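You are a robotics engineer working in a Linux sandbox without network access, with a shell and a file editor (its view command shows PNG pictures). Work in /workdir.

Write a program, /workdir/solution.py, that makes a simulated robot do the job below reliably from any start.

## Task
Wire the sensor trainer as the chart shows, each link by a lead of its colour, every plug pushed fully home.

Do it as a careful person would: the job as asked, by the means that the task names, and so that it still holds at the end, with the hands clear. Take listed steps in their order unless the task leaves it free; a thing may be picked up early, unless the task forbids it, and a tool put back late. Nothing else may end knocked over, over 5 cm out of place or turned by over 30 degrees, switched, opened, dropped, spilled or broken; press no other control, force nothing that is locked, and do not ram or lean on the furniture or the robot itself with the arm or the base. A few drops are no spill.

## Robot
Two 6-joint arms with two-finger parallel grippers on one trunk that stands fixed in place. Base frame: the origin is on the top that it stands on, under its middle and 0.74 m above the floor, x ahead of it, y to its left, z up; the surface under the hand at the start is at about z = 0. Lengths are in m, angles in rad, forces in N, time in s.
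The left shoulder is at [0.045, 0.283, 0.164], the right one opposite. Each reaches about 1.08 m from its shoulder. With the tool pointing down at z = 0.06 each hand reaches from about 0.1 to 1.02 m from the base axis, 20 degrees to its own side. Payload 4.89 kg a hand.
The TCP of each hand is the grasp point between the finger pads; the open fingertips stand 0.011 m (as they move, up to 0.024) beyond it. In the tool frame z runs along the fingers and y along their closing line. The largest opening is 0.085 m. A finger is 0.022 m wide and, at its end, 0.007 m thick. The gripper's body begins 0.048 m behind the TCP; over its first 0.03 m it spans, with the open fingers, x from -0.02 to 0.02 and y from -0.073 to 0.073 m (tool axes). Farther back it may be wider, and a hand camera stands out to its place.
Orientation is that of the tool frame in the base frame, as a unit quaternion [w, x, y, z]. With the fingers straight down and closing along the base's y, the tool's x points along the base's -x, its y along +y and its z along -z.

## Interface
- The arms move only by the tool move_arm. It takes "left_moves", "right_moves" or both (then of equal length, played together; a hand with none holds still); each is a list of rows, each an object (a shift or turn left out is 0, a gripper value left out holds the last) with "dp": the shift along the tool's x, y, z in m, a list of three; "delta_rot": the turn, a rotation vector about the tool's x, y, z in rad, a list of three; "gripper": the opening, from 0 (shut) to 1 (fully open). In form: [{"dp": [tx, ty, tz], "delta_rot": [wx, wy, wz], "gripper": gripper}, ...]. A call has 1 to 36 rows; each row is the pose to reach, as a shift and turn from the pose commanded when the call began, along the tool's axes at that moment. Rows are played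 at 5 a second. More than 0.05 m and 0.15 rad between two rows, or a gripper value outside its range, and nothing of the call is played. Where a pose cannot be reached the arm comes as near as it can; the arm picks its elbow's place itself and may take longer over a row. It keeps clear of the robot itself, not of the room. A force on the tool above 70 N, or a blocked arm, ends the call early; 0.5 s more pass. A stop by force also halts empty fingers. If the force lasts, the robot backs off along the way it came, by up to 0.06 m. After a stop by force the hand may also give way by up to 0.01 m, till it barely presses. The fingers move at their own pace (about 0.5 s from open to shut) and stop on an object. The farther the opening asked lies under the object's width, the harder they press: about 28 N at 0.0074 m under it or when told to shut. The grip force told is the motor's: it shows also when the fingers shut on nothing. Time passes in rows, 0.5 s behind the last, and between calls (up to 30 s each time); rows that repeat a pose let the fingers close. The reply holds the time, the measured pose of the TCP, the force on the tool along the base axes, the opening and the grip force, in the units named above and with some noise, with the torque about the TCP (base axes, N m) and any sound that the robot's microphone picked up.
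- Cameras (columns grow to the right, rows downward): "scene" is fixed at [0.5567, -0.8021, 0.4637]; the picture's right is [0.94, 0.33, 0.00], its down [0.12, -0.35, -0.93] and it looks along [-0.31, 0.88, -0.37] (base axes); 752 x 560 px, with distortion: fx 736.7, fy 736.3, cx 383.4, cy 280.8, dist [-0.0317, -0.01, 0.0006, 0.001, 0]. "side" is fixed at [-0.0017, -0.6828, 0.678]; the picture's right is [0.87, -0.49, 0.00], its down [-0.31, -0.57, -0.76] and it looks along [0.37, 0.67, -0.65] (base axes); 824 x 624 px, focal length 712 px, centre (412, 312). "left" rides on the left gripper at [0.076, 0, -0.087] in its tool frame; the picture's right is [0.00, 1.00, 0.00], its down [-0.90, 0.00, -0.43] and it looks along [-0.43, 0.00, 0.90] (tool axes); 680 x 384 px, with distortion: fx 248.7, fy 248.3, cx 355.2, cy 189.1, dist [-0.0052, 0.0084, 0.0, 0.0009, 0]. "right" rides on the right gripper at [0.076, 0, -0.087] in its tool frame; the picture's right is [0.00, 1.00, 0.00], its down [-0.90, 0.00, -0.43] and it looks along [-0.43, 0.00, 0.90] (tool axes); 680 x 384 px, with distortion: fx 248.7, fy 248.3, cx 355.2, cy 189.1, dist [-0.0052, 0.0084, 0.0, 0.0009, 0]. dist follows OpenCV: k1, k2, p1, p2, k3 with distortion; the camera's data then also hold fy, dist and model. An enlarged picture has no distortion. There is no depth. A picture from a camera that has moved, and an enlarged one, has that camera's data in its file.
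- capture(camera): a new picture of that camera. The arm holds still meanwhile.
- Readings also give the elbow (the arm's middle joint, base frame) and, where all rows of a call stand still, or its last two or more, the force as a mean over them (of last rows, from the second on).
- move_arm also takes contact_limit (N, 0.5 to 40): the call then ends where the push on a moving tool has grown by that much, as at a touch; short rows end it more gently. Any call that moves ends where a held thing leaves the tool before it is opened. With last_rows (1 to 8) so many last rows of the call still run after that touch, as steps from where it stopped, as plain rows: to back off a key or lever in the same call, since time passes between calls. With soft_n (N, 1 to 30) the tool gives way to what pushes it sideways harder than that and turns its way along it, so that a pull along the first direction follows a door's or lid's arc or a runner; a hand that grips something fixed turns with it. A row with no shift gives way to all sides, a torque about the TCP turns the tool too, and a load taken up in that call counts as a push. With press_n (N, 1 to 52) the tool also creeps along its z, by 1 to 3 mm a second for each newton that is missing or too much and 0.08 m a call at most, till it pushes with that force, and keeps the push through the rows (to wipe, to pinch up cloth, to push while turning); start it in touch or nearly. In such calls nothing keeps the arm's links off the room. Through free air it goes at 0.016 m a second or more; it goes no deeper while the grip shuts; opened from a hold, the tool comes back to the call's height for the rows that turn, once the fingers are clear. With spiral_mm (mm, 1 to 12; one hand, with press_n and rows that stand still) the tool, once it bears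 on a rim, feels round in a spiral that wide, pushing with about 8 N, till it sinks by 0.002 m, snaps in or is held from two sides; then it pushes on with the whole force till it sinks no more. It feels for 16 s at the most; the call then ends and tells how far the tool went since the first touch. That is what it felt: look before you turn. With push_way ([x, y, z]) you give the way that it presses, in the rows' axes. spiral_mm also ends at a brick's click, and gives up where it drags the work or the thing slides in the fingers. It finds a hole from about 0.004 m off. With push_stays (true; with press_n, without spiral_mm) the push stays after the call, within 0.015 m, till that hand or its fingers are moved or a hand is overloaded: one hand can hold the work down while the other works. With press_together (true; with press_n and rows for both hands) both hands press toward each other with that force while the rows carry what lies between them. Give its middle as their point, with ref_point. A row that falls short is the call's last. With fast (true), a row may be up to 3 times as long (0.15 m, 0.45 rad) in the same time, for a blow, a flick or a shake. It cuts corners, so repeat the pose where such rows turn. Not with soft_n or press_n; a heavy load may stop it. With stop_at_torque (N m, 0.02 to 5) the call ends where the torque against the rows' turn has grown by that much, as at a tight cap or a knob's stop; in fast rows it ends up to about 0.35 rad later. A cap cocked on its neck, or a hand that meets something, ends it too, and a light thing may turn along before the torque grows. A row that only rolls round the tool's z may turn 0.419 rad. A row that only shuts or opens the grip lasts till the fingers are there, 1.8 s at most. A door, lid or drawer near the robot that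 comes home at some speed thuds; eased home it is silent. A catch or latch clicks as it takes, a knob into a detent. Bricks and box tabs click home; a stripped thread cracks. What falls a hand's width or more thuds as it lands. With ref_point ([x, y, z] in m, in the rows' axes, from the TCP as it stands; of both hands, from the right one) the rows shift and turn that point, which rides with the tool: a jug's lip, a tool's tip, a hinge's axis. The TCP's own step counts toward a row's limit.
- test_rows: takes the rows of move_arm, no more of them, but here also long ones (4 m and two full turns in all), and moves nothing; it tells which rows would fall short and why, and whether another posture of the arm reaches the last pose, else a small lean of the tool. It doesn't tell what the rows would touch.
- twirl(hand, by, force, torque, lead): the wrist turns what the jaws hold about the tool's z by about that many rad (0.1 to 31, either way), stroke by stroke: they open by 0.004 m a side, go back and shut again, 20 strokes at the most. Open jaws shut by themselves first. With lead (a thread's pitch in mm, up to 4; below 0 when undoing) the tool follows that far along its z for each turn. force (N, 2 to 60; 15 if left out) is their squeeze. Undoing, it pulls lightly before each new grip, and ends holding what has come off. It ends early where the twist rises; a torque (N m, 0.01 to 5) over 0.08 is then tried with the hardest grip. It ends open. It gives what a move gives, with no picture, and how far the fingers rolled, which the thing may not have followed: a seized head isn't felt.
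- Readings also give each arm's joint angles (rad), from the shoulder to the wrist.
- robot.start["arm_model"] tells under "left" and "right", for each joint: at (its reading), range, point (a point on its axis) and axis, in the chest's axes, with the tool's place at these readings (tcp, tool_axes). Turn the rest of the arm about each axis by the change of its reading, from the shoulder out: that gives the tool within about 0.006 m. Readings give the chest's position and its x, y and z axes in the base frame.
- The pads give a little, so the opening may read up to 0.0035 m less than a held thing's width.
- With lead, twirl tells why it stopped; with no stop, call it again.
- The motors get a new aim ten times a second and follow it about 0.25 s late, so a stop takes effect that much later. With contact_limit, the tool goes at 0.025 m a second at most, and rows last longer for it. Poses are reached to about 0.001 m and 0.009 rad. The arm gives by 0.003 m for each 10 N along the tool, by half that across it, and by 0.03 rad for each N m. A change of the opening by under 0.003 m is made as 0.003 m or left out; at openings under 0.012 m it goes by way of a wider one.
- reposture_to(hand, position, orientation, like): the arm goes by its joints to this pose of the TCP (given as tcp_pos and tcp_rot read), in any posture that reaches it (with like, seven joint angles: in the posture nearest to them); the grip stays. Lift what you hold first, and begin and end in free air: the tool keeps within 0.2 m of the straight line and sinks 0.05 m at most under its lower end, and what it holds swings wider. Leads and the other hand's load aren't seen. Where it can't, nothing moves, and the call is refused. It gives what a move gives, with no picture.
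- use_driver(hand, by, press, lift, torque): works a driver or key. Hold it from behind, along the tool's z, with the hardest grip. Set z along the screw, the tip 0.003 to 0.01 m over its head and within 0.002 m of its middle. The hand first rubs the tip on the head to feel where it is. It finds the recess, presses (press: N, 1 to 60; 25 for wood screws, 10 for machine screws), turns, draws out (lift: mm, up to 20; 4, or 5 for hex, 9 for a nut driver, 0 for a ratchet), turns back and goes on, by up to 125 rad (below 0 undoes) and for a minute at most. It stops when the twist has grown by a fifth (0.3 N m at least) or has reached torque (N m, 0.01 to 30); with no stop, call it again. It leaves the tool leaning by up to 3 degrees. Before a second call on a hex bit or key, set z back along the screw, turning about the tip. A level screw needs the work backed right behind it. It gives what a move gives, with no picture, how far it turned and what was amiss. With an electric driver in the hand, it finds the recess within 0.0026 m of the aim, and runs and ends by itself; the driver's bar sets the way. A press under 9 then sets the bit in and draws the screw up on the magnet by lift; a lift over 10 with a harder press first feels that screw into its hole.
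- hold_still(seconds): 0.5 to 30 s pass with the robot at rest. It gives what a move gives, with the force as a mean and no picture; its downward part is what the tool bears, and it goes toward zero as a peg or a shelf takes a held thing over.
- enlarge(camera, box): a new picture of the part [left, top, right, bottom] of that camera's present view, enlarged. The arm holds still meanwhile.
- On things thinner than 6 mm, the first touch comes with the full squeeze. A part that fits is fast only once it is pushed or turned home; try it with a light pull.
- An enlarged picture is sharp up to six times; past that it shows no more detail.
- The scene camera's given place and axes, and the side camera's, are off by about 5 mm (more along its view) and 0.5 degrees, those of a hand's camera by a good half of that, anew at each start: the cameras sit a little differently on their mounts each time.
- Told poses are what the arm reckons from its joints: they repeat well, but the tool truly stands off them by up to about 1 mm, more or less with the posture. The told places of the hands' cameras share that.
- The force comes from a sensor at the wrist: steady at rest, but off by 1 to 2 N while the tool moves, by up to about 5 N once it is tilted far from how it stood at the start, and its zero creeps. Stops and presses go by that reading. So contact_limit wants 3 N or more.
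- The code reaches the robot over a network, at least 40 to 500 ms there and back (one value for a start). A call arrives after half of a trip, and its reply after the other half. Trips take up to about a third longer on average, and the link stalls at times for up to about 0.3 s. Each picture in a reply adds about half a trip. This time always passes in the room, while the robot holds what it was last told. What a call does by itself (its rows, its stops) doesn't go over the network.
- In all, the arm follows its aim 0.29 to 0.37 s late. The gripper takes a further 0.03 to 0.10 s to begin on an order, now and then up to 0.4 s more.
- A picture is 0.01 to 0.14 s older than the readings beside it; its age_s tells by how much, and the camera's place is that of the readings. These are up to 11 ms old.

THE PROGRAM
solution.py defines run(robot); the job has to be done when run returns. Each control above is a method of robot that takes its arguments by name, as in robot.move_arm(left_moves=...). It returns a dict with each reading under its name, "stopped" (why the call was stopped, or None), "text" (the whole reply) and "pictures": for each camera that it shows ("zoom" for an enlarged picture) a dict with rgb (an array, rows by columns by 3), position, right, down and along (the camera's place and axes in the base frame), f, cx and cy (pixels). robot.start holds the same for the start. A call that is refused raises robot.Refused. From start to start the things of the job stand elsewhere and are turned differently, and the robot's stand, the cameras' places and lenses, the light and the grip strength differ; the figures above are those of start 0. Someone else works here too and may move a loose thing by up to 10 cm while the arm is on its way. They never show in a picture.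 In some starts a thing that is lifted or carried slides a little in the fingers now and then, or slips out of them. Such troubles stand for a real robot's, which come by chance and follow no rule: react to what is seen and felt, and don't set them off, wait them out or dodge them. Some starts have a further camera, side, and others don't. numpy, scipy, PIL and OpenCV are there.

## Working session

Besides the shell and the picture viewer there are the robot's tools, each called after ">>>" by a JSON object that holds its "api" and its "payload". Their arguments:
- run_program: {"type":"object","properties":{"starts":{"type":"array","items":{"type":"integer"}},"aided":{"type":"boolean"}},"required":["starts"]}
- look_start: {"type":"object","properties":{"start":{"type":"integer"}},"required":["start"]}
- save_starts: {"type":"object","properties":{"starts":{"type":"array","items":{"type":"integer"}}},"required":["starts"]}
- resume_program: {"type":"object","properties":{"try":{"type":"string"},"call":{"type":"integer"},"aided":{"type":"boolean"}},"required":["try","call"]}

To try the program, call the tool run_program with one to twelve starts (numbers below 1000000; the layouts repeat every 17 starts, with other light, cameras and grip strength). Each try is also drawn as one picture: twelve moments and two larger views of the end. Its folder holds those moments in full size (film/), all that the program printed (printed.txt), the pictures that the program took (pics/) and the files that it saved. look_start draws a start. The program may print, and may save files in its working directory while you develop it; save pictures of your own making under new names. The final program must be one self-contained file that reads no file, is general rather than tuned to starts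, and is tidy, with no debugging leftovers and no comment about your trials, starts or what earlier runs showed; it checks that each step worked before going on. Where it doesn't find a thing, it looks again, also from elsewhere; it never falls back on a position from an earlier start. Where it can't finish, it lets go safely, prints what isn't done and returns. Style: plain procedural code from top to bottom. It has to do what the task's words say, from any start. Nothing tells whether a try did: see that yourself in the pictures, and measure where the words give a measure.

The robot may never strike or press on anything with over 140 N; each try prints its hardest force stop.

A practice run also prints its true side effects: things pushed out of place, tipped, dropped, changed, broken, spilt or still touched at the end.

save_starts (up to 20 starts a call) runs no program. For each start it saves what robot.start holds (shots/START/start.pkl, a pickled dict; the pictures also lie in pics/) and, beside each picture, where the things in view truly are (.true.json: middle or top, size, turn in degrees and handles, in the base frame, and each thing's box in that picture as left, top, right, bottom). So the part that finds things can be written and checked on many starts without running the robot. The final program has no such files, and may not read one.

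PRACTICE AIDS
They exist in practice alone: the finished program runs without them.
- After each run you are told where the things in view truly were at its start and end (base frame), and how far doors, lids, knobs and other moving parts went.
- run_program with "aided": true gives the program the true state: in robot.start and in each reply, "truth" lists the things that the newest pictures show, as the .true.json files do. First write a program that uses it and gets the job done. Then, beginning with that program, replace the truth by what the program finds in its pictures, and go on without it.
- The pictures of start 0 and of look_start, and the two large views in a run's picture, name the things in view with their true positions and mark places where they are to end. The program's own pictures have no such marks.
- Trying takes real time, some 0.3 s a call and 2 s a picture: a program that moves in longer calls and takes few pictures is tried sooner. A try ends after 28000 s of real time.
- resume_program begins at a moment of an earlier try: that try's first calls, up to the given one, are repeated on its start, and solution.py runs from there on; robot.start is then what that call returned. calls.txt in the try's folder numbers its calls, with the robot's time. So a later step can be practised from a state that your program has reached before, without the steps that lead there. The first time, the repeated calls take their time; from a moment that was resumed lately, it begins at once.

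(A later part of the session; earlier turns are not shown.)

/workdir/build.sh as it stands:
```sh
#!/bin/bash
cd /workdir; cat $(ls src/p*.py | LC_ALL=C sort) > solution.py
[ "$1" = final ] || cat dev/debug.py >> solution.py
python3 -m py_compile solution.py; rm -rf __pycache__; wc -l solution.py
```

```bash
cd /workdir && cat src/p3_board.py src/p4_leads.py
```

```text
# ---------------------------------------------------------------- the trainer

def from_board(board, points):
    """Trainer frame to base frame; board is the trainer's (x, y, z, heading)."""
    return np.asarray(points) @ turn(Z * board[3]).T + board[:3]


def to_board(board, points):
    return (points - board[:3]) @ turn(Z * board[3])


def socket_place(board, name):
    return from_board(board, (*SOCKETS[name], DECK))


def ring_likeness(view, grid, pitch):
    """How much each point of a level grid looks like the middle of a socket's ring."""
    image = sample(view["rgb"].min(2).astype(np.float32), project(view, grid))
    image += np.indices(image.shape).sum(0) % 2
    reach = int(0.013 / pitch)
    radius = np.hypot(*np.mgrid[-reach:reach + 1, -reach:reach + 1]) * pitch
    ring = np.exp(-((radius - (RING_INNER + RING_OUTER) / 2) / 0.002) ** 2).astype(np.float32)
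    return np.pad(cv2.matchTemplate(image, ring, cv2.TM_CCOEFF_NORMED), reach)


def find_board(view):
    """The trainer's rough pose from the pattern of its sockets, or None."""
    pitch = 0.0015
    grid = level_grid(np.arange(0.15, 0.75, pitch), np.arange(-0.6, 0.6, pitch), DECK)
    rings = np.clip(ring_likeness(view, grid, pitch), 0, 1) ** 2
    rings = cv2.GaussianBlur(cv2.dilate(rings, np.ones((5, 5))), (0, 0), 1)
    best, board = 4.0, None
    for heading in np.radians(np.arange(-30, 30.1, 0.5)):
        steps = np.round(SOCKET_POINTS @ turn(Z * heading).T / pitch).astype(int)
        total = sum(np.roll(rings, (-i, -j), (0, 1)) for i, j, _ in steps)
        if total.max() > best:
            best = total.max()
            board = np.r_[grid.reshape(-1, 3)[total.argmax(), :2], 0.0, heading]
    return board


def find_ring(view, guess):
    """The middle of the socket ring near the guess, at the guess's height, or None."""
    pitch = 0.0005
    span = np.arange(-46, 47) * pitch
    grid = level_grid(guess[0] + span, guess[1] + span, guess[2])
    likeness = ring_likeness(view, grid, pitch)
    if likeness.max() < 0.6:
        return None
    middle = grid.reshape(-1, 3)[likeness.argmax()]
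    angles = np.arange(64) * np.pi / 32
    rays = np.column_stack([np.cos(angles), np.sin(angles), np.zeros(64)])
    radii = RING_OUTER + np.arange(-36, 37) * 5e-5
    profiles = sample(view["rgb"].min(2).astype(np.float32),
                      project(view, middle + rays[:, None] * radii[:, None]))
    edge = radii[ndimage.gaussian_filter1d(profiles, 6, order=1).argmin(1)]
    terms = np.column_stack([rays[:, :2], np.ones(64), np.cos(2 * angles), np.sin(2 * angles)])
    weight = np.ones(64)
    for _ in range(6):
        fit = np.linalg.lstsq(terms * weight[:, None], edge * weight, rcond=None)[0]
        weight = 1 / np.hypot(1, (terms @ fit - edge) / 1.5e-4)
    return middle + [fit[0], fit[1], 0.0]


def fit_mount(pictures, board):
    """The camera's mount error and the trainer's pose that best explain the rings seen."""
    guess = np.r_[np.zeros(6), board]
    for _ in range(2):
        seen = []
        for picture in pictures:
            view = as_view(picture, guess[:6])
            rings = [find_ring(view, place) for place in from_board(guess[6:], SOCKET_POINTS)]
            found = [i for i, ring in enumerate(rings) if ring is not None]
            if len(found) >= 3:
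                seen.append((picture, found, project(view, np.array([rings[i] for i in found]))))
        if len(seen) < 4:
            raise Trouble("too few of the trainer's sockets are seen")

        def misfit(state):
            errors = [project(as_view(picture, state[:6]),
                              from_board(state[6:], SOCKET_POINTS[found])) - pixels
                      for picture, found, pixels in seen]
            return np.r_[np.concatenate(errors).ravel(), state[:6] * 30]

        guess = least_squares(misfit, guess, x_scale=1e-3, loss="soft_l1", f_scale=0.25).x
    return guess[:6], guess[6:]


def seek_board(job, hand):
    for x, y in ((0.40, 0.0), (0.36, -0.15), (0.36, 0.12), (0.28, 0.0)):
        eye = np.array([x, -y * SIDE[hand], 0.42])
        move(job, hand, [viewing_pose(job, hand, eye, eye * [1, 1, 0], above=0.0)], FULL_OPEN)
        board = find_board(look(job, hand))
        if board is not None:
            return board
    raise Trouble("the trainer is not found")


def calibrate(job, hand, board):
    """Looks at the sockets from all round and fits this hand's camera and the trainer."""
    pictures = []
    for eye, heading in (((0.0, 0.0, 0.29), 0.0), ((-0.06, 0.13, 0.27), 0.5),
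                         ((-0.20, 0.08, 0.19), 0.0), ((-0.20, -0.08, 0.19), 0.0),
                         ((-0.06, -0.13, 0.27), -0.5), ((-0.09, 0.0, 0.27), -0.9 * SIDE[hand])):
        pose = viewing_pose(job, hand, from_board(board, eye), socket_place(board, "IN 2"),
                            board[3] + heading, above=0.1)
        move(job, hand, [pose], FULL_OPEN, rest=2)
        pictures.append(snap(job, hand))
    job["fix"][hand], job["board"][hand] = fit_mount(pictures, board)
    table = level_grid(np.arange(-0.16, -0.06, 0.005), np.arange(-0.25, 0.25, 0.005), 0.0)
    shades = sample(pictures[0]["rgb"], project(as_view(pictures[0]), from_board(board, table)))
    job["grey"][hand] = np.median(shades, (0, 1))


# ---------------------------------------------------------------- seeing the leads

def add_colours(view, grey):
    """Adds a brightness map and a map for each lead colour, balanced on the table's grey."""
    image = cv2.GaussianBlur(view["rgb"].astype(np.float32), (0, 0), 0.6) / np.float32(grey)
    hue, _, value = cv2.split(cv2.cvtColor(image, cv2.COLOR_RGB2HSV))
    strength = np.clip(((value - image.min(2)) / (value + 0.12) - 0.1) / 0.5, 0, 1)
    for colour, (middle, width) in HUES.items():
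        off = np.abs((hue - middle + 180) % 360 - 180)
        view[colour] = strength * np.clip(2 - off / width, 0, 1)
    view["value"] = value
    return view


def open_part(job, hand, view):
    """The part of a view that neither the fingers nor the arm's shoulder hide."""
    position, axes = tool_pose(job, hand)
    parts = hand_parts(job["reading"][hand + "_gripper_width"])[:9]
    solids = list(part_corners(parts).reshape(9, -1, 3) @ axes.T + position)
    arm = job["robot"].start["arm_model"][hand]
    pivot, joint = np.array(arm["point"][:2]) + job["reading"]["chest position"]
    swing = turn(np.array(arm["axis"][0])
                 * (job["reading"][hand + "_joint angles"][0] - arm["at"][0]))
    ball = SHOULDER_RADIUS * unit(list(itertools.product((-1, 0, 1), repeat=3)))
    shoulder = np.r_[pivot + ball, pivot + 1.2 * swing @ (joint - pivot) + ball]
    if ((shoulder - view["eye"]) @ view["axes"][:, 2]).min() > 0.01:
        solids.append(shoulder)
    mask = np.ones(view["rgb"].shape[:2], np.float32)
    for solid in solids:
        cv2.fillConvexPoly(mask, cv2.convexHull(project(view, solid).round().astype(np.int32)), 0)
    return cv2.erode(mask, np.ones((5, 5)))


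def pixel_rays(view, pixels):
    plain = dict(view, eye=np.zeros(3), axes=np.eye(3))
    rays = np.concatenate([(pixels - view["centre"]) / view["f"], pixels[..., :1] * 0 + 1], -1)
    for _ in range(3):
        rays[..., :2] += (pixels - project(plain, rays)) / view["f"]
    return unit(rays @ view["axes"].T)


def body_candidates(views, colour):
    """Points that show as a thick spot of the colour from all sides."""
    blurred = [cv2.GaussianBlur(view[colour], (0, 0), 0.009 * view["f"][0]) for view in views]
    found = []
    for view in views:
        depth = cv2.distanceTransform((view[colour] > 0.5).astype(np.uint8), cv2.DIST_L2, 5)
        smooth = cv2.GaussianBlur(depth, (0, 0), 1.0)
        rows, columns = np.nonzero((smooth >= cv2.dilate(smooth, np.ones((5, 5)))) & (depth > 2))
        rays = pixel_rays(view, np.column_stack([columns, rows]).astype(float))
        reach = (np.arange(0.006, 0.17, 0.002) - view["eye"][2]) / np.minimum(rays[:, 2:], -0.1)
        points = view["eye"] + rays[:, None] * reach[..., None]
        radius = (depth[rows, columns] * (rays @ view["axes"][:, 2]))[:, None] * reach / view["f"][0]
        seen = np.array([sample(other["open"], project(other, points)) for other in views])
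        spot = np.array([sample(b, project(other, points)) for other, b in zip(views, blurred)])
        score = (seen * spot).sum(0) / (seen.sum(0) + 0.5)
        score *= (radius > 0.0045) & (radius < 0.0125) & (seen.sum(0) > 1.5)
        found += [(s.max(), p[s.argmax()]) for s, p in zip(score, points) if s.max() > 0.55]
    kept = []
    for _, point in sorted(found, key=lambda item: -item[0]):
        if all(length(point - other) > 0.009 for other in kept):
            kept.append(point)
    return kept


def plug_cover(eye, rays, middle, axis, soft):
    """How far a plug's nose, collar and coloured part show along each ray.

    middle is the middle of its body; axis points to its tip, and may be a stack of trials.
    """
    offset = eye - middle
    cosine = axis @ rays.T
    sine = np.sqrt(np.maximum(1 - cosine ** 2, 1e-6))
    aside = np.abs(np.cross(offset, axis) @ rays.T) / sine
    ahead = ((axis @ offset)[..., None] - cosine * (rays @ offset)) / sine

    def piece(start, end, radius):
        bulge = np.sqrt(np.maximum(radius ** 2 - aside ** 2, 0)) * np.abs(cosine)
        within = (end - start) / 2 * sine + bulge
        within -= np.abs(ahead - (BODY_MIDDLE - (start + end) / 2) * sine)
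        return np.clip(0.5 + (radius - aside) / soft, 0, 1) * np.clip(0.5 + within / soft, 0, 1)

    nose, collar = piece(0.0, NOSE_END, NOSE_RADIUS), piece(NOSE_END, COLLAR_END, BODY_RADIUS)
    body = np.minimum(piece(COLLAR_END, BODY_END, BODY_RADIUS)
                      + piece(BODY_END, PLUG_END, BOOT_RADIUS), 1)
    facing = cosine < 0
    return (np.where(facing, nose, nose * (1 - collar) * (1 - body)),
            np.where(facing, collar * (1 - nose), collar * (1 - body)),
            np.where(facing, body * (1 - collar), body))


def plug_evidence(view, colour, centre, pitch):
    """Rays round a point, with what speaks for a nose, a collar and a body along each."""
    first, second = normals(unit(centre - view["eye"]))
    span = np.arange(-0.033, 0.033, pitch)
    points = centre + span[:, None, None] * first + span[None, :, None] * second
    pixels = project(view, points)
    seen, tint = sample(view["open"], pixels), sample(view[colour], pixels)
    value = sample(view["value"], pixels, 1.0)
    size = int(0.016 / pitch) | 1
    around = cv2.morphologyEx(np.minimum(value, 1.2), cv2.MORPH_CLOSE,
                              cv2.getStructuringElement(cv2.MORPH_ELLIPSE, (size, size)))
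    dark = np.clip((0.62 - (value + 0.05) / (around + 0.05)) / 0.25, -1, 1)
    dark *= np.clip(around / 0.5, 0, 1)
    weights = np.array([dark - tint, 0.2 - 1.2 * tint, 2 * tint - 1]) * seen * pitch ** 2
    inside = np.hypot(span[:, None], span) < 0.033
    return (view["eye"], unit(points[inside] - view["eye"]), weights[:, inside],
            seen[inside] * pitch ** 2)


def plug_score(evidence, middle, axis, soft):
    return sum(sum(part @ weight for part, weight
                   in zip(plug_cover(eye, rays, middle, axis, soft), weights))
               for eye, rays, weights, _ in evidence)


def climb(evidence, middle, axis, soft, step, sight=None):
    """Improves a plug's pose by ever smaller steps; with a line of sight, only across that."""
    best = plug_score(evidence, middle, axis, soft)
    while step > soft / 12:
        ways = normals(axis) if sight is None else [unit(np.cross(axis, sight))]
        trials = [(way, 0 * way) for way in (axis, *ways)]
        trials += [(-0.3 * way, way / 0.02) for way in ways]
        start = best
        for (shift, swing), size in itertools.product(trials, (step, -step)):
            trial = middle + shift * size, unit(axis + swing * size)
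            score = plug_score(evidence, *trial, soft)
            if score > best:
                best, (middle, axis) = score, trial
        if best <= start + 1e-8:
            step /= 2
    return middle, axis


def make_plug(evidence, colour, middle, axis, soft):
    """A plug with its likeness: the mean evidence for its nose, collar and body."""
    total, area = np.zeros(3), np.full(3, 2e-5)
    for eye, rays, weights, seen in evidence:
        cover = np.array(plug_cover(eye, rays, middle, axis, soft))
        total += (cover * weights).sum(1)
        area += cover @ seen
    return {"colour": colour, "middle": middle, "axis": axis, "socket": None,
            "likeness": total / area}


def along_plug(plug, from_tip):
    return plug["middle"] + np.multiply.outer(BODY_MIDDLE - from_tip, plug["axis"])


def fit_plug(views, colour, middle):
    evidence = [plug_evidence(view, colour, middle, 0.002) for view in views]
    index = np.arange(240) + 0.5
    height, angle = 1 - index / 120, index * np.pi * (3 - np.sqrt(5))
    ring = np.sqrt(1 - height ** 2)
    axes = np.column_stack([ring * np.cos(angle), ring * np.sin(angle), height])
    axis = axes[plug_score(evidence, middle, axes, 0.003).argmax()]
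    evidence = [plug_evidence(view, colour, middle + 0.006 * axis, 0.0013) for view in views]
    return make_plug(evidence, colour, *climb(evidence, middle, axis, 0.0025, 0.002), 0.001)


def cable_maps(views, colour):
    """For each view, how unlike the middle of a cable of that colour each pixel is."""
    maps = []
    for view in views:
        off = cv2.distanceTransform((view[colour] < 0.3).astype(np.uint8), cv2.DIST_L2, 5)
        smooth = cv2.GaussianBlur(view[colour], (0, 0), 0.7)
        crest = smooth / (cv2.dilate(smooth, np.ones((5, 5))) + 0.05)
        maps.append(0.6 * np.minimum(off * 100 / view["f"][0], 1) + 0.4 * (1 - crest))
    return maps


def cable_cost(views, maps, points):
    pixels = [project(view, points) for view in views]
    seen = np.array([sample(view["open"], p) for view, p in zip(views, pixels)])
    cost = seen * np.array([sample(image, p) for image, p in zip(maps, pixels)])
    return (cost.sum(0) - 0.4 * cost.max(0) + 0.15) / (np.maximum(seen.sum(0) - 0.4, 0) + 0.3)


def trace_cable(views, maps, plug, others):
    """Follows the cable from a plug; gives the best way to each other plug, with its cost."""
    angles = np.r_[0, np.arange(6) * np.pi / 3, np.arange(8) * np.pi / 4]
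    bends = np.r_[0, [0.2] * 6, [0.46] * 8]
    places, ways, costs = along_plug(plug, PLUG_END)[None], -plug["axis"][None], np.zeros(1)
    paths = places[:, None]
    best = [(np.inf, None)] * len(others)
    for count in range(1, int(1.12 * CABLE_LENGTH / TRACE_STEP)):
        first, second = normals(ways)
        aside = np.cos(angles)[:, None] * first[:, None] + np.sin(angles)[:, None] * second[:, None]
        ways = (np.cos(bends)[:, None] * ways[:, None] + np.sin(bends)[:, None] * aside)
        parents = np.repeat(np.arange(len(places)), len(bends))
        ends = places[parents] + TRACE_STEP * ways.reshape(-1, 3)
        ends[:, 2] = np.maximum(ends[:, 2], CABLE_RADIUS)
        ways = unit(ends - places[parents])
        places = places[parents] + TRACE_STEP * ways
        costs = (costs[:, None] + 1.2 * bends ** 2).ravel() + cable_cost(views, maps, places)
        order = costs.argsort()
        cells = np.c_[places[order] / 0.003, ways[order] * 2].round() @ 512.0 ** np.r_[2, 3, 4, 0, 0.5, 1]
        keep = order[np.sort(np.unique(cells, return_index=True)[1])[:700]]
        places, ways, costs = places[keep], ways[keep], costs[keep]
        paths = np.concatenate([paths[parents[keep]], places[:, None]], 1)
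        stretch = count * TRACE_STEP / CABLE_LENGTH
        for index, other in enumerate(others if stretch > 0.5 else []):
            total = (costs / stretch + length(places - along_plug(other, PLUG_END)) / 0.003
                     + 3 * (1 - ways @ other["axis"]) + 60 * max(abs(stretch - 1) - 0.02, 0))
            if total.min() < best[index][0]:
                best[index] = (total.min(), paths[total.argmin()])
    return best
```

```bash
cd /workdir && cat src/p5_survey.py src/p6_grip.py
```

```text
def look_at(job, hand, target, zoom):
    view = add_colours(look_closely(job, hand, target, zoom), job["grey"][hand])
    return dict(view, open=open_part(job, hand, view))


def look_from(job, hand, eye, target, zoom):
    move(job, hand, [viewing_pose(job, hand, eye, target)], FULL_OPEN, rest=1)
    return look_at(job, hand, target, zoom)


def trainer_gap(board, points):
    """How far points are from the trainer and its chart; below zero inside them."""
    local = to_board(board, points)
    gaps = [np.maximum(low - local, local - high).max(-1) for low, high in TRAINER_BOXES]
    return np.min(gaps + [(local - CHART_FOOT) @ np.cross(CHART_UP, Y)], 0)


def settle(board, plug):
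    """The plug, raised where the pictures put it a little into the table."""
    ends = along_plug(plug, np.array([NOSE_END, BODY_END]))
    lowest = board[2] + BODY_RADIUS * length(plug["axis"][:2])
    ends[:, 2] = np.maximum(ends[:, 2], lowest)
    axis = unit(ends[0] - ends[1])
    return dict(plug, middle=ends[1] + (BODY_END - BODY_MIDDLE) * axis, axis=axis)


def is_plug(plug):
    return (plug["likeness"] > (-0.15, -0.2, 0.25)).all() and plug["likeness"].sum() > 0.6


def seated_plug(views, board, colour, socket):
    middle = socket_place(board, socket) + (BODY_MIDDLE - NOSE_END) * Z
    evidence = [plug_evidence(view, colour, middle, 0.0013) for view in views]
    return dict(make_plug(evidence, colour, middle, -Z, 0.001), socket=socket)


def find_plugs(views, board, colour, seated):
    """The seated plugs of a colour, followed by the loose ones, the likeliest first."""
    spots = [spot for spot in body_candidates(views, colour)
             if trainer_gap(board, spot) > 0.003 and abs(spot[1]) < 0.6
             and all(length(spot - plug["middle"]) > 0.011 for plug in seated)]
    plugs = list(seated)
    for plug in sorted((fit_plug(views, colour, spot) for spot in spots),
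                       key=lambda plug: -plug["likeness"].sum()):
        if (is_plug(plug) and trainer_gap(board, along_plug(plug, NOSE_END + 0.003)) > 0
                and all(length(plug["middle"] - other["middle"]) > 0.012 for other in plugs)):
            plugs.append(settle(board, plug))
    return plugs


def best_pairs(costs, ends):
    """The cheapest pairing of the ends, as cost and pairs; costs[i, i] leaves i single."""
    if not ends:
        return 0.0, []
    ways = []
    for mate in ends:
        cost, pairs = best_pairs(costs, [end for end in ends[1:] if end != mate])
        ways.append((cost + costs[ends[0], mate], pairs + [(ends[0], mate)] * (mate != ends[0])))
    return min(ways)


def pair_up(views, colour, plugs, links):
    """Joins plugs into leads by following their cables."""
    maps = cable_maps(views, colour)
    traces = [trace_cable(views, maps, plug, plugs) for plug in plugs]
    costs = np.diag([LONE_END_COST * (1.0 if plug["socket"] else min(plug["likeness"].sum(), 1.2))
                     for plug in plugs])
    leads = {}
    for first, second in itertools.combinations(range(len(plugs)), 2):
        ends = plugs[first], plugs[second]
        (cost, cable), (back_cost, back) = traces[first][second], traces[second][first]
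        leads[first, second] = {"colour": colour, "ends": ends, "cost": min(cost, back_cost),
                                "cable": cable if cost <= back_cost else back[::-1]}
        known = any({end["socket"] for end in ends} == set(link[:2]) for link in links)
        costs[first, second] = min(cost, back_cost, KNOWN_LEAD_COST if known else LOST_CABLE_COST)
    return [leads[pair] for pair in best_pairs(costs, list(range(len(plugs))))[1]]


def survey(job, hand, side, variant):
    """Looks over one half of the table; gives its plugs and its leads."""
    board = job["board"][hand]
    swerve = 0.035 * np.array([np.sin(2.4 * variant), np.sin(1.3 * variant), 0.0])
    table = np.array([board[0] / 2 + 0.055, board[1] / 2 + 0.16 * side, 0.0]) + swerve * Y
    deck = np.array([board[0] - 0.02, board[1] + 0.12 * side, 0.06]) + swerve * Y
    sights = ((table, (0.02, -0.24 * side, 0.44)), (table, (-0.10, 0.0, 0.46)),
              (table, (0.14, 0.05 * side, 0.46)), (deck, (-0.12, 0.21 * side, 0.44)),
              (deck, (0.06, 0.0, 0.48)), (deck, (-0.18, -0.19 * side, 0.42)))
    views = [look_from(job, hand, target + swerve + eye, target, 1.5) for target, eye in sights]
    scene = {"plugs": [], "leads": [], "views": views}
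    for colour in HUES:
        seated = [seated_plug(views, board, colour, socket)
                  for socket in job["seated"] if job["seated"][socket] == colour]
        seated = [plug for plug in seated if plug["likeness"][2] > -0.2]
        plugs = find_plugs(views, board, colour, seated)[:8]
        scene["plugs"] += plugs
        scene["leads"] += pair_up(views, colour, plugs, job["links"])
    return scene


def inspect(job, hand, plug):
    """The plug's pose anew, from two enlarged views."""
    board = job["board"][hand]
    span = 0.25 if plug["middle"][0] > 0.26 else 0.1
    over = np.clip(plug["middle"] - 0.04 * X, (0.3, -span, 0.42), (board[0], span, 0.42))
    views = [look_from(job, hand, over + aside * SIDE[hand] * Y, plug["middle"], 4.5)
             for aside in (-0.19, 0.19)]
    evidence = [plug_evidence(view, plug["colour"], along_plug(plug, PLUG_END / 2), 0.0007)
                for view in views]
    pose = climb(evidence, plug["middle"], plug["axis"], 0.0012, 0.002)
    found = make_plug(evidence, plug["colour"], *pose, 0.0007)
    if not is_plug(found):
        raise Trouble(f"the {plug['colour']} plug is no longer where it was seen")
    return settle(board, found)


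# ---------------------------------------------------------------- choosing a grip

def obstacles(scene, spared=None, spared_lead=None):
    """The plugs and cables as rows of (x, y, z, radius, weight)."""
    rows = [np.zeros((0, 5))]
    for plug in scene["plugs"]:
        if plug is not spared:
            centres = along_plug(plug, np.array([0.003, 0.014, 0.024, 0.033, 0.042]))
            radii = [NOSE_RADIUS, BODY_RADIUS, BODY_RADIUS, BODY_RADIUS, BOOT_RADIUS]
            rows.append(np.c_[centres, radii, np.full(5, 20.0 if plug["socket"] else 3.0)])
    for lead in scene["leads"]:
        if lead is not spared_lead and lead["cost"] < LONE_END_COST:
            cable = lead["cable"]
            if any(end is spared for end in lead["ends"]):
                cable = cable[5:] if lead["ends"][0] is spared else cable[:-5]
            rows.append(np.c_[cable, np.tile([CABLE_RADIUS, 0.5], (len(cable), 1))])
    return np.concatenate(rows)


def part_gaps(parts, points):
    """How far points in the tool frame are from the nearest of the hand's parts."""
    x, y, z = (points[..., None, k] for k in range(3))
    front, rear = parts[:, 0].T, parts[:, 1].T
    share = np.clip((z - front[0]) / (rear[0] - front[0]), 0, 1)
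    x0, x1, y0, y1 = (front[k] + share * (rear[k] - front[k]) for k in range(1, 5))
    gaps = np.maximum([x0 - x, y0 - y, z - front[0]], [x - x1, y - y1, rear[0] - z])
    return np.sqrt((np.maximum(gaps, 0) ** 2).sum(0).min(-1))


def hand_model(opening):
    """The hand's parts with the space between its pads, and points on its surface."""
    parts = hand_parts(opening)
    corners = part_corners(parts)
    rims = np.concatenate([corners, (corners + np.roll(corners, 1, 2)) / 2], 2)
    skin = np.linspace(rims[:, 0], rims[:, 1], 5, axis=1)
    jaws = parts[:1].copy()
    jaws[..., 3:] = -opening / 2, opening / 2
    return np.concatenate([parts, jaws]), skin.reshape(len(parts), -1, 3)


def crowding(board, things, model, position, axes, shifts):
    """A cost for all that the hand comes near at this pose and at shifts of it."""
    parts, skin = model
    things = things[length(things[:, :3] - position + 0.07 * axes[:, 2]) < 0.17]
    local = (things[:, :3] - position - shifts[:, None]) @ axes
    gaps = part_gaps(parts, local).min(0) - things[:, 3]
    cost = things[:, 4] @ np.clip((0.003 - gaps) / 0.005, 0, None) ** 2
    skin = skin @ axes.T + position
    cost += (max(0.005 - trainer_gap(board, skin).min(), 0) / 0.0015) ** 2
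    cost += (max(0.004 + board[2] - skin[2:, :, 2].min(), 0) / 0.001) ** 2
    return cost + (max(axes[2, 2] + 0.53, 0) / 0.03) ** 2


def grip_at(board, plug, slant, roll, opening, aside):
    """The tool's pose for a grip, or None; slant is its angle to the plug's cable end."""
    axis = plug["axis"]
    outward = Z - 0.3 * abs(axis[2]) ** 4 * X
    outward = turn(axis * roll) @ unit(outward - (outward @ axis) * axis)
    along = np.cos(slant) * axis - np.sin(slant) * outward
    camera_side = np.sin(slant) * axis + np.cos(slant) * outward
    axes = np.column_stack([camera_side, np.cross(along, camera_side), along])
    corner = along_plug(plug, NOSE_END + 0.0035 + PAD_WIDTH * np.sin(slant))
    corner -= (GRIP_DEPTH + PAD_WIDTH * min(np.cos(slant), 0)) * outward
    position = corner - axes @ PAD_CORNER + aside * axes[:, 1]
    lowest = (part_corners(hand_parts(opening)[:2]) @ axes[2]).min() + position[2]
    shallower = max(board[2] + 0.0005 - lowest, 0) / max(outward[2], 0.05)
    if shallower > 0.0035:
        return None
    return {"position": position + shallower * outward, "axes": axes, "outward": outward,
            "choice": (slant, roll, opening, aside),
            "cost": (8.0 if slant > MAX_SLANT else ((slant - 0.8) / 0.3) ** 2) + 0.6 * abs(roll)
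            + (shallower / 0.0025) ** 2 + abs(aside) / 0.004 + abs(opening - 0.027) / 0.008}


def plan_grips(board, scene, plug, tried):
    """The grips on a plug, the best first; those like the ones tried in vain come late."""
    things = obstacles(scene, plug)
    rolls = [0.0, 0.17, -0.17, 0.35, -0.35, 0.6, -0.6, 1.0, -1.0, 1.5, -1.5]
    grips = []
    for opening, aside in ((0.027, 0.0), (0.021, 0.0), (0.023, 0.002), (0.023, -0.002)):
        model = hand_model(opening)
        for slant, roll in itertools.product((0.6, 0.8, 0.9, 1.0, 1.3, 1.57, 1.9), rolls):
            grip = grip_at(board, plug, slant, roll, opening, aside)
            if grip is not None:
                shifts = np.outer([0.0, 0.008, 0.02, 0.04, 0.07], grip["outward"])
                grip["cost"] += crowding(board, things, model, grip["position"], grip["axes"],
                                         shifts)
                for old in tried:
                    if length(old["position"] - grip["position"]) < 0.015:
                        grip["cost"] += 6 * np.exp(-8 * ((old["axes"] - grip["axes"]) ** 2).sum())
                grips.append(grip)
    return sorted(grips, key=lambda grip: grip["cost"])


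def approach(grip, distance):
    return grip["position"] + distance * grip["outward"], grip["axes"]


def way_down(grip):
    """The poses that lead from high above to just before a grip."""
    near = approach(grip, 0.07)[0]
    return [(np.r_[near[:2], 0.27], grip["axes"]), approach(grip, 0.07), approach(grip, 0.028)]


def sight_plug(job, hand, plug):
    """The plug's pose as it shows just before the fingers."""
    view = look_at(job, hand, plug["middle"], 2.5)
    evidence = [plug_evidence(view, plug["colour"], along_plug(plug, PLUG_END / 2), 0.0007)]
    pose = climb(evidence, plug["middle"], plug["axis"], 0.0012, 0.002,
                 unit(plug["middle"] - view["eye"]))
    found = make_plug(evidence, plug["colour"], *pose, 0.0007)
    if (not is_plug(found) or length(found["middle"] - plug["middle"]) > 0.012
            or found["axis"] @ plug["axis"] < 0.95):
        raise Trouble(f"the {plug['colour']} plug has moved")
    return settle(job["board"][hand], found)


def pick(job, hand, scene, plug):
    """Grips the plug and lifts it; gives its pose in the tool frame."""
    board = job["board"][hand]
    plug.update(inspect(job, hand, plug))
    grips = plan_grips(board, scene, plug, job["tried"])[:40]
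    grip = next((grip for grip in grips
                 if reachable(job, hand, way_down(grip) + [approach(grip, 0.0)])), None)
    if grip is None:
        raise OutOfReach(f"the {hand} hand cannot reach the {plug['colour']} plug")
    job["tried"].append(grip)
    opening, aside = grip["choice"][2:]
    if not move(job, hand, way_down(grip), opening, 0.03, rest=2):
        raise Trouble("the way to the plug is blocked")
    found = sight_plug(job, hand, plug)
    grip = grip_at(board, found, *grip["choice"]) or grip
    if not move(job, hand, [approach(grip, 0.02), approach(grip, 0.0)], step=0.003,
                contact_limit=12):
        if length(tool_pose(job, hand)[0] - grip["position"]) > 0.006:
            raise Trouble("the fingers do not get down beside the plug")
        move(job, hand, [approach(grip, 0.001)], step=0.002)
    position, axes = tool_pose(job, hand)
    move(job, hand, [(position - aside * axes[:, 1], axes)], 0.0, rest=4)
    check_hold(job, hand)
    position, axes = tool_pose(job, hand)
    carry(job, hand, [(position + 0.06 * Z, axes)], 0.015)
    job["tried"].pop()
    return dict(found, middle=(found["middle"] - position) @ axes * [1, 0, 1],
                axis=unit(found["axis"] @ axes * [1, 0, 1]))


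def holds(job, hand):
    return abs(job["reading"][hand + "_gripper_width"] - 2 * BODY_RADIUS) < 0.0025


def check_hold(job, hand):
    if not holds(job, hand):
        raise Trouble("the plug is not between the fingers")


def carry(job, hand, poses, step, rest=0):
    arrived = move(job, hand, poses, step=step, rest=rest)
    check_hold(job, hand)
    if not arrived:
        raise Trouble("the way is blocked")
```

```bash
cd /workdir && cat src/p7_insert.py src/p8_chart.py src/p9_main.py dev/debug.py
```

```text
# ---------------------------------------------------------------- plugging in

def in_base(held, position, axes):
    return dict(held, middle=position + axes @ held["middle"], axis=axes @ held["axis"])


def slant_of(held):
    return np.arctan2(held["axis"][0], held["axis"][2])


def upright(held, tip, heading, tilt=0.0):
    """The tool's pose that stands the held plug upright or tilted, with its tip at that place."""
    axes = turn(Z * heading) @ turn(Y * (tilt - slant_of(held))) @ DOWN
    return tip - axes @ along_plug(held, 0.0), axes


def way_in(held, place, heading):
    """The poses that lead from before the trainer to above a socket."""
    return [upright(held, place + 0.035 * Z - back * turn(Z * heading) @ X, heading)
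            for back in (0.07, 0.0)]


def choose_heading(job, hand, things, held, place):
    """The side from which the hand comes to a socket."""
    board, model = job["board"][hand], hand_model(RELEASE_OPENING)
    costs = {}
    for heading in board[3] + np.arange(-0.9, 0.91, 0.15):
        position, axes = upright(held, place - NOSE_END * Z, heading)
        shifts = np.array([0 * Z, 0.02 * Z, 0.045 * Z, -0.03 * axes[:, 2]])
        costs[heading] = (crowding(board, things, model, position, axes, shifts)
                          + 4 * (heading - board[3]) ** 2)
    for heading in sorted(costs, key=costs.get):
        if reachable(job, hand, way_in(held, place, heading)
                     + [upright(held, place - 0.022 * Z, heading)]):
            return heading
    raise OutOfReach(f"the {hand} hand cannot reach the socket")


def steepest(profile, places):
    """Where a profile rises most steeply."""
    slope = ndimage.gaussian_filter1d(profile, 2, order=1, mode="nearest")
    near = np.abs(np.arange(len(slope)) - slope.argmax()) < 8
    weight = np.maximum(slope - slope.max() / 2, 0) * near + 1e-9
    return places @ weight / weight.sum()


def measure_held(job, hand, held):
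    """The held plug's pose anew, from the outline of its nose."""
    position, axes = tool_pose(job, hand)
    plug = in_base(held, position, axes)
    view = look_closely(job, hand, along_plug(plug, 0.004), 5.5)
    along, across = np.arange(-300, 400) * 5e-5, np.arange(-140, 141) * 5e-5
    image = sample(view["rgb"].mean(2).astype(np.float32),
                   project(view, along_plug(plug, along)[:, None] + across[:, None] * axes[:, 1]))
    shade = np.log(image + 8)
    core, sides = shade[:, 100:181].mean(1), shade[:, np.r_[10:40, 241:271]].mean(1)
    contrast = [min(core[row - 30:row].mean(), sides[row + 30:row + 130].mean())
                - core[row:row + 130].mean() for row in range(30, 570)]
    if max(contrast) < 0.3:
        raise Trouble("the plug's nose does not show between the fingers")
    row = 30 + int(np.argmax(contrast))
    profile = np.median(image[row + 50:row + 140], 0)
    left, right = steepest(profile[100::-1], across[100::-1]), steepest(profile[180:], across[180:])
    end = steepest(-image[row - 30:row + 30, 115:166].mean(1), along[row - 30:row + 30])
    end += 0.003 * abs(unit(along_plug(plug, end) - view["eye"]) @ plug["axis"])
    seen = along_plug(plug, end) + (left + right) / 2 * axes[:, 1]
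    deeper = (seen - view["eye"]) * (NOSE_WIDTH / (right - left) - 1) * DEPTH_TRUST
    axis = unit(plug["axis"] + 0.5 * deeper / BODY_MIDDLE)
    return dict(held, middle=(seen + deeper - BODY_MIDDLE * axis - position) @ axes,
                axis=unit(axis @ axes * [1, 0, 1]), raw=(max(contrast), end, left, right), view=view)


def nudge(job, hand, shift, step=0.002, rest=2):
    """Shifts the hand's aim, whatever it is pressing on."""
    position, axes = tool_pose(job, hand)
    return move(job, hand, [(position + shift, axes)], step=step, rest=rest)


def tip_depth(job, hand, held, place):
    return place[2] - along_plug(in_base(held, *tool_pose(job, hand)), 0.0)[2]


def upward_force(job, hand):
    return job["reading"][hand + "_wrist_force"][2]


def enter_socket(job, hand, held, place, heading):
    """Feels for the socket's mouth; tells whether the nose went in."""
    free = upward_force(job, hand)
    for ahead in (0.0, 0.002, -0.002, 0.004, -0.004):
        mouth = place + ahead * turn(Z * heading) @ X
        arrived = move(job, hand, [upright(held, mouth + 0.003 * Z, heading)], step=0.005, rest=2,
                       contact_limit=10)
        check_hold(job, hand)
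        if not arrived or upward_force(job, hand) - free > 6:
            return False
        nudge(job, hand, -0.0075 * Z)
        if upward_force(job, hand) - free < 7.5 and tip_depth(job, hand, held, place) > 0.0012:
            return True
        nudge(job, hand, 0.0075 * Z, 0.004, 0)
    return False


def push_home(job, hand, held, place):
    """Pushes the entered plug down firmly, eases off, and tells whether it is home."""
    stroke = NOSE_END + 0.0105 - tip_depth(job, hand, held, place)
    start = tool_pose(job, hand)[0]
    stopped = not nudge(job, hand, -stroke * Z)
    snapped = "snap" in job["reading"]["text"]
    depth = tip_depth(job, hand, held, place)
    if not stopped:
        nudge(job, hand, tool_pose(job, hand)[0] - start + (stroke - 0.001) * Z, 0.004, 1)
    return snapped and depth > NOSE_END - 0.0015


def line_up(job, hand, held, place):
    """Draws a loose lead straight before its socket, so that its other plug trails there."""
    height = HEIGHT(job)
    position, axes = tool_pose(job, hand)
    before = np.array([max(place[0] - 0.19, 0.2), place[1], height])
    poses = [(np.r_[position[:2], max(position[2], height)], axes), (before, DOWN)]
    if reachable(job, hand, poses):
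        carry(job, hand, poses, 0.02, 3)


def plug_in(job, hand, things, held, socket):
    place = socket_place(job["board"][hand], socket)
    heading = choose_heading(job, hand, things, held, place)
    carry(job, hand, way_in(held, place, heading), 0.02, 2)
    for _ in range(2):
        held = measure_held(job, hand, held)
        if enter_socket(job, hand, held, place, heading) and push_home(job, hand, held, place):
            job["seated"][socket] = held["colour"]
            return
        position, axes = tool_pose(job, hand)
        rise = 0.035 + tip_depth(job, hand, held, place)
        carry(job, hand, [(position + rise * Z, axes)], 0.008, 2)
    raise Trouble(f"the plug does not go home in {socket}")


def lay_down(job, hand, things, held, near):
    """Lays the held plug flat on a clear spot before the trainer, pointing at the robot."""
    board = job["board"][hand]
    spots = level_grid(board[0] - np.arange(0.13, 0.19, 0.015),
                       near[1] + np.arange(-0.07, 0.071, 0.01), board[2] + 0.012).reshape(-1, 3)
    gaps = np.min(length(spots[:, None] + BODY_MIDDLE * X - things[:, :3]), 1, initial=0.045)
    position, axes = tool_pose(job, hand)
    tilt = min(np.pi / 2, slant_of(held) + 0.65)
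    for spot in spots[np.argsort(0.1 * length(spots - near) - gaps)[:12]]:
        poses = [(np.r_[min(position[0], board[0] - 0.09), position[1], max(position[2], 0.1)],
                  axes), upright(held, spot + 0.08 * Z, 0.0, tilt)]
        if reachable(job, hand, poses + [upright(held, spot, 0.0, tilt)]):
            if move(job, hand, poses, step=0.02):
                move(job, hand, [upright(held, spot, 0.0, tilt)], step=0.005, contact_limit=6)
            return


def withdraw(job, hand):
    """Lets go, and backs out upward from under the cable."""
    position, axes = tool_pose(job, hand)
    if position[2] > 0.25 and not holds(job, hand):
        return
    move(job, hand, [(position, axes)], RELEASE_OPENING, rest=3)
    back = unit(np.cross(Z, axes[:, 1]))
    back *= np.clip(-2 * back[0], 0, 1)
    clear = np.maximum(position + 0.14 * back, (0.24, -1.0, 0.27))
    move(job, hand, [(position + 0.05 * back + 0.06 * Z, axes), (clear, attitude(0.0, -0.2, 0.0))],
         step=0.025)


# ---------------------------------------------------------------- reading the chart

def word_shape(ink):
    """A line of print as a unit vector: its whole outline, and its last letter."""
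    x, y, width, height = cv2.boundingRect((ink > 0.5).astype(np.uint8))
    if height < 8:
        raise Trouble("a label of the chart is blank")
    line = ink[y:y + height, x:x + width].astype(np.float32)
    line = line[:, ndimage.maximum_filter1d(line.max(0), height // 4) > 0.5]
    shapes = [cv2.GaussianBlur(cv2.resize(part, size, interpolation=cv2.INTER_AREA), (0, 0), 1.2)
              for part, size in ((line, (64, 16)), (line[:, -int(0.75 * height):], (12, 16)))]
    return unit(np.concatenate([unit((shape - shape.mean()).ravel()) for shape in shapes]))


def printed(text):
    sheet, left = np.zeros((60, 400), np.float32), 10
    for letter in text:
        strokes = [5 * np.array(list(stroke), int).reshape(-1, 2) + (left, 10)
                   for stroke in STROKES.get(letter, "").split()]
        cv2.polylines(sheet, strokes, False, 1.0, 8)
        left = max([left] + [stroke[:, 0].max() for stroke in strokes]) + 16
    return sheet


def read_labels(labels, texts):
    """The texts in the order in which the labels show them."""
    shapes = []
    for label in labels:
        ground, ink = np.percentile(label, (30, 97))
        shapes.append(word_shape(np.clip((label - ground) / (ink - ground + 1e-6), 0, 1)))
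    likeness = np.array(shapes) @ np.array([word_shape(printed(text)) for text in texts]).T
    rows, order = linear_sum_assignment(-likeness)
    if likeness[rows, order].min() < 0.4:
        raise Trouble("a label of the chart is not legible")
    return order


def links_on_chart(view, board):
    """The chart's rows, each as (module, hub socket, colour)."""
    up, across = np.arange(0.275, 0.035, -0.0005), np.arange(0.2, -0.2, -0.0005)
    sheet = project(view, from_board(board, CHART_FOOT + up[:, None, None] * CHART_UP
                                     + across[:, None] * Y))
    shade = sample(view["rgb"].min(2).astype(np.float32), sheet)
    dark = shade < 0.7 * np.percentile(shade, 80)
    patches = ndimage.binary_opening(ndimage.binary_fill_holes(dark), np.ones((31, 61)))
    boxes = ndimage.find_objects(ndimage.label(patches)[0])
    columns = [[box for box in boxes if (box[1].start > len(across) / 2) == right]
               for right in (False, True)]
    if any(len(column) != len(MODULES) for column in columns):
        raise Trouble("the chart's labels are not found")
    labels = [[shade[box][6:-6, 7:-7] for box in column] for column in columns]
    modules = read_labels(labels[0], MODULES)
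    hubs = read_labels(labels[1], ["HUB  " + name for name in HUB_SOCKETS])
    lines = [sheet[left[0], left[1].stop + 20:right[1].start - 20] for left, right in zip(*columns)]
    return [(MODULES[module], HUB_SOCKETS[hub],
             max(HUES, key=lambda colour: sample(view[colour], line).sum()))
            for module, hub, line in zip(modules, hubs, lines)]


def read_chart(job, hand):
    board = job["board"][hand]
    middle = from_board(board, CHART_FOOT + 0.155 * CHART_UP)
    for eye in ((-0.16, 0.0, 0.36), (-0.13, 0.1, 0.42), (-0.15, -0.1, 0.32)):
        try:
            return links_on_chart(look_from(job, hand, from_board(board, eye), middle, 2.1), board)
        except Trouble as trouble:
            print(f"Looking again: {trouble}.")
    raise Trouble("the chart cannot be read")


# ---------------------------------------------------------------- the job

def set_up(job):
    """Finds the trainer, calibrates both hand cameras on it and reads the chart."""
    for hand in SIDE:
        lens = job["lens"][hand] = as_view(snap(job, hand))
        position, axes = tool_pose(job, hand)
        job["mount"][hand] = (lens["eye"] - position) @ axes, axes.T @ lens["axes"]
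        job["fix"][hand] = np.zeros(6)
    use_hand(job, "left")
    calibrate(job, "left", seek_board(job, "left"))
    use_hand(job, "right")
    calibrate(job, "right", job["board"]["left"])
    # The hub's back row comes first, and outer modules before inner ones.
    job["links"] = sorted(read_chart(job, "right"),
                          key=lambda link: (-SOCKETS[link[1]][0], -abs(SOCKETS[link[0]][1])))


def use_hand(job, hand):
    if hand != job["hand"]:
        park(job, job["hand"])
        job["hand"] = hand


def is_wired(job, link):
    return all(socket in job["seated"] for socket in link[:2])


def take_stock(job, scene):
    """Strikes off the plugs that are no longer in their sockets."""
    job["seated"] = {plug["socket"]: plug["colour"] for plug in scene["plugs"] if plug["socket"]}


def choose_plug(job, hand, scene, link):
    """The lead and the plug that carry a link further, and the socket for that plug."""
    *sockets, colour = link
    board = job["board"][hand]
    leads = [lead for lead in scene["leads"]
             if lead["colour"] == colour and not lead["ends"][1]["socket"]]
    empty = [socket for socket in sockets if socket not in job["seated"]]
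    if len(empty) == 1:
        for lead in leads:
            if lead["ends"][0]["socket"] in sockets:
                return lead, lead["ends"][1], empty[0]
        raise Trouble(f"the loose end for {empty[0]} is not found")
    place, choices = socket_place(board, empty[0]), []
    for lead in leads:
        for plug, mate in (lead["ends"], lead["ends"][::-1]):
            grips = [] if lead["ends"][0]["socket"] else plan_grips(board, scene, plug, job["tried"])
            if grips:
                crossed = (plug["middle"] - mate["middle"])[1] * SOCKETS[empty[0]][1] < 0
                cost = grips[0]["cost"] + 10 * abs(plug["middle"][1] - place[1]) + 2.5 * crossed
                choices.append((cost + 0.2 * lead["cost"], lead, plug))
    if not choices:
        raise Trouble(f"no loose {colour} lead is found")
    return (*min(choices, key=lambda choice: choice[0])[1:], empty[0])


def advance(job, hand, scene, link):
    """Brings one plug of the link home, or at least to where it is easier to grip."""
    lead, plug, socket = choose_plug(job, hand, scene, link)
    place = socket_place(job["board"][hand], socket)
    things = obstacles(scene, plug, lead)
    near = lead["ends"][0]["middle"] if lead["ends"][0]["socket"] else place
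    try:
        held = pick(job, hand, scene, plug)
    except Trouble:
        raise
    try:
        if slant_of(held) > MAX_SLANT:
            raise Trouble("the plug lay too awkwardly for a grip that can plug it in")
        if not lead["ends"][0]["socket"]:
            line_up(job, hand, held, place)
        plug_in(job, hand, things, held, socket)
    except Trouble:
        if holds(job, hand):
            lay_down(job, hand, things, held, near)
        raise


def wire(job, link):
    """Makes one link, looking anew before each step."""
    side = np.sign(SOCKETS[link[0]][1])
    hands = sorted(SIDE, key=lambda hand: -side * SIDE[hand])
    for attempt in range(5):
        if is_wired(job, link):
            return
        hand = hands[0]
        use_hand(job, hand)
        try:
            scene = survey(job, hand, side, attempt)
            take_stock(job, scene)
            advance(job, hand, scene, link)
        except Trouble as trouble:
            print(f"{link[0]} to {link[1]}: {trouble}.")
            if isinstance(trouble, OutOfReach):
                hands.reverse()
        withdraw(job, hand)


def run(robot):
    job = {"robot": robot, "reading": robot.start, "hand": "right", "lens": {}, "mount": {},
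           "fix": {}, "board": {}, "grey": {}, "links": [], "seated": {}, "tried": []}
    set_up(job)
    for link in job["links"]:
        wire(job, link)
        if not is_wired(job, link):
            break
    survey(job, job["hand"], 0.7 * SIDE[job["hand"]], 0)
    park(job, job["hand"])
    print(len(job["seated"]))


# ======== development wrappers
import pickle as _pk, time as _tm, builtins as _bi
_L = open('log.txt', 'w'); _D = {'n': 0, 'calls': 0, 't': 0, 'truth': None}
def _log(*a):
    _bi.print(f"[{_D['calls']} {_D['t']:.0f}s]", *a, file=_L); _L.flush()
def print(*a):
    _log('PRINT', *a)
def _mm(v): return np.round(np.asarray(v) * 1000, 1).tolist()
def _desc(p):
    c = along_plug(p, 0.0225); t = ''
    tr = [t for t in (_D['truth'] or []) if 'plug' in t['name'] and 'centre' in t and length(c - t['centre']) < 0.015]
    if tr:
        tr = min(tr, key=lambda t: length(c - t['centre'])); t = f" TRUE err {_mm(c - tr['centre'])} hd {tr.get('yaw', -90) + 90:.0f} tilt {tr.get('tilt')}"
    return f"{p['colour']} {p['socket'] or ''} {np.round(c*1000).astype(int).tolist()} hd {np.degrees(np.arctan2(-p['axis'][1], -p['axis'][0])):.0f} tilt {np.degrees(np.arccos(-p['axis'][2])):.0f} lk {np.round(p['likeness'], 2).tolist()}" + t
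def _wrap(name):
    def deco(g):
        f = globals()[name]
        globals()[name] = lambda *a, **k: g(f, *a, **k)
    return deco
def _draw(scene, name):
    ims = []
    for v in scene['views']:
        im = v['rgb'][..., ::-1].copy(); im[::4, ::4][v['open'][::4, ::4] < 0.5] = (0, 0, 255)
        for k, l in enumerate(scene['leads']):
            for q in project(v, l['cable'])[::2]: cv2.circle(im, tuple(int(x) for x in q.round()), 1, [(0, 255, 0), (255, 0, 255), (255, 255, 0)][k % 3], -1)
        for k, p in enumerate(scene['plugs']):
            q = project(v, along_plug(p, np.array([0, 0.045]))).round().astype(int)
            cv2.line(im, tuple(q[0].tolist()), tuple(q[1].tolist()), (255, 255, 255), 1); cv2.putText(im, str(k), tuple((q[0] + [4, -2]).tolist()), 0, 0.4, (255, 255, 255))
        ims.append(im)
    cv2.imwrite(name, np.vstack([np.hstack(ims[:2]), np.hstack(ims[2:4]), np.hstack(ims[4:6])]))
@_wrap('survey')
def _(f, job, hand, *a, **k):
    sc = f(job, hand, *a, **k); _D['n'] += 1
    _log('SURVEY', _D['n'], hand)
    for i, p in enumerate(sc['plugs']): _log('   plug', i, _desc(p))
    ix = lambda p: [i for i, q in enumerate(sc['plugs']) if q is p][0]
    _log('  leads', [(ix(l['ends'][0]), ix(l['ends'][1]), round(float(l['cost']), 1), len(l['cable']) * 5 - 5) for l in sc['leads']])
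    _draw(sc, f"sv{_D['n']:02d}.jpg")
    keys = ('rgb', 'eye', 'axes', 'f', 'centre', 'dist')
    _pk.dump({'hand': hand, 'job': {k: v for k, v in job.items() if k not in ('robot', 'reading')}, 'truth': _D['truth'],
              'plugs': sc['plugs'], 'leads': sc['leads'], 'views': [dict({k: v[k] for k in keys}, open=np.packbits(v['open'] > 0.5, 1)) for v in sc['views']]}, open(f"sv{_D['n']:02d}.pkl", 'wb'))
    return sc
@_wrap('inspect')
def _(f, job, hand, plug):
    _log('TARGET', _desc(plug)); r = f(job, hand, plug); _log('  inspect', _desc(r)); return r
@_wrap('plan_grips')
def _(f, board, scene, plug, *a, **k):
    t = _tm.process_time(); r = f(board, scene, plug, *a, **k)
    _log('   grips', _mm(plug['middle']), [(np.round(g['choice'], 3).tolist(), round(float(g['cost']), 1)) for g in r[:1]], f'{_tm.process_time()-t:.1f}s'); return r
@_wrap('make_plug')
def _(f, ev, *a):
    r = f(ev, *a)
    if len(ev) < 3: _log('  look', len(ev), _desc(r))
    return r
@_wrap('reachable')
def _(f, *a):
    r = f(*a)
    if not r: _log('   unreachable', _D['test'][:200].replace('\n', ' | '))
    return r
@_wrap('pick')
def _(f, job, hand, *a, **k):
    r = f(job, hand, *a, **k); _log('  picked tip', _mm(along_plug(r, 0.0)), 'w', job['reading'][hand + '_gripper_width'], job['reading'][hand + '_gripper_force']); return r
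@_wrap('choose_heading')
def _(f, *a):
    r = f(*a); _log('  heading', round(r, 2)); return r
@_wrap('measure_held')
def _(f, job, hand, held):
    r = f(job, hand, held); c, e, l, rr = r['raw']
    _pk.dump({'view': r['view'], 'held': {k: held[k] for k in ('middle', 'axis', 'colour')}, 'pose': tool_pose(job, hand), 'truth': _D['truth'], 'board': job['board'][hand], 'hand': hand}, open(f"held{_D['calls']:04d}.pkl", 'wb'))
    _log(f"  held contrast {c:.2f} end {e*1000:.2f} mid {(l+rr)*500:.2f} width {(rr-l)*1000:.3f}", _desc(in_base(r, *tool_pose(job, hand)))); return r
@_wrap('nudge')
def _(f, job, hand, shift, *a, **k):
    p = tool_pose(job, hand)[0]; F = np.array(job['reading'][hand + '_wrist_force']); r = f(job, hand, shift, *a, **k)
    if shift[2] < 0: _log('   nudge', _mm(shift[2]), 'went', _mm(tool_pose(job, hand)[0] - p), 'dF', np.round(job['reading'][hand + '_wrist_force'] - F, 1).tolist(), 'T', job['reading'][hand + '_torque'])
    return r
@_wrap('push_home')
def _(f, job, hand, held, place, *a):
    r = f(job, hand, held, place, *a); _log('  HOME' if r else '  NOT HOME', 'depth', _mm(tip_depth(job, hand, held, place)), 'xy', _mm((along_plug(in_base(held, *tool_pose(job, hand)), 0.005) - place)[:2]), 'F', job['reading'][hand + '_wrist_force']); return r
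def HEIGHT(job):
    h = (0.08, 0.22)[(len(job['seated']) // 2 + int(job['board']['left'][1] * 1e5)) % 2]; _log('  STYLE', h); return h
@_wrap('lay_down')
def _(f, *a):
    _log('  LAY DOWN'); return f(*a)
@_wrap('read_chart')
def _(f, *a):
    r = f(*a); _log('CHART', r); return r
@_wrap('run')
def _(f, robot):
    def hook(name):
        g = getattr(robot, name)
        def h(**k):
            r = g(**k); _D['calls'] += 1; _D['t'] = r.get('time_s', _D['t'])
            if name in ('capture', 'enlarge'): _D['truth'] = r.get('truth')
            if name == 'test_rows': _D['test'] = r['text']
            if name == 'move_arm':
                x = [l for l in r['text'].split('\n') if not l.startswith(('left_', 'right_', 'chest', 'time_s', 'stops so far')) and 'joints allow' not in l]
                if x: _log('   >>', ' | '.join(x).split('; the commanded')[0][:200], _mm(r[[h for h in SIDE if h + '_moves' in k][0] + '_tcp_pos']))
            return r
        setattr(robot, name, h)
    for n in ('move_arm', 'capture', 'enlarge', 'test_rows'): hook(n)
    t = _tm.time()
    try: f(robot)
    except Exception:
        import traceback; _log(traceback.format_exc()); raise
    _log('real', round(_tm.time() - t))
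```

```bash
cd /workdir && ./build.sh && cat lg.sh && ls runs
```

```text
1313 solution.py
#!/bin/bash
# brief log
grep -vE "   plug [0-9]|   grips|  look 2|TARGET|N$" $1/log.txt | cut -c1-${2:-190}
002_start0
003_start0
004_start0
005_start0
006_start0
008_start0
008_start1
008_start5
009_start10
009_start11
009_start13
009_start15
009_start2
009_start4
009_start6
009_start7
009_start9
010_start0
011_start0
011_start12
011_start14
011_start4
```

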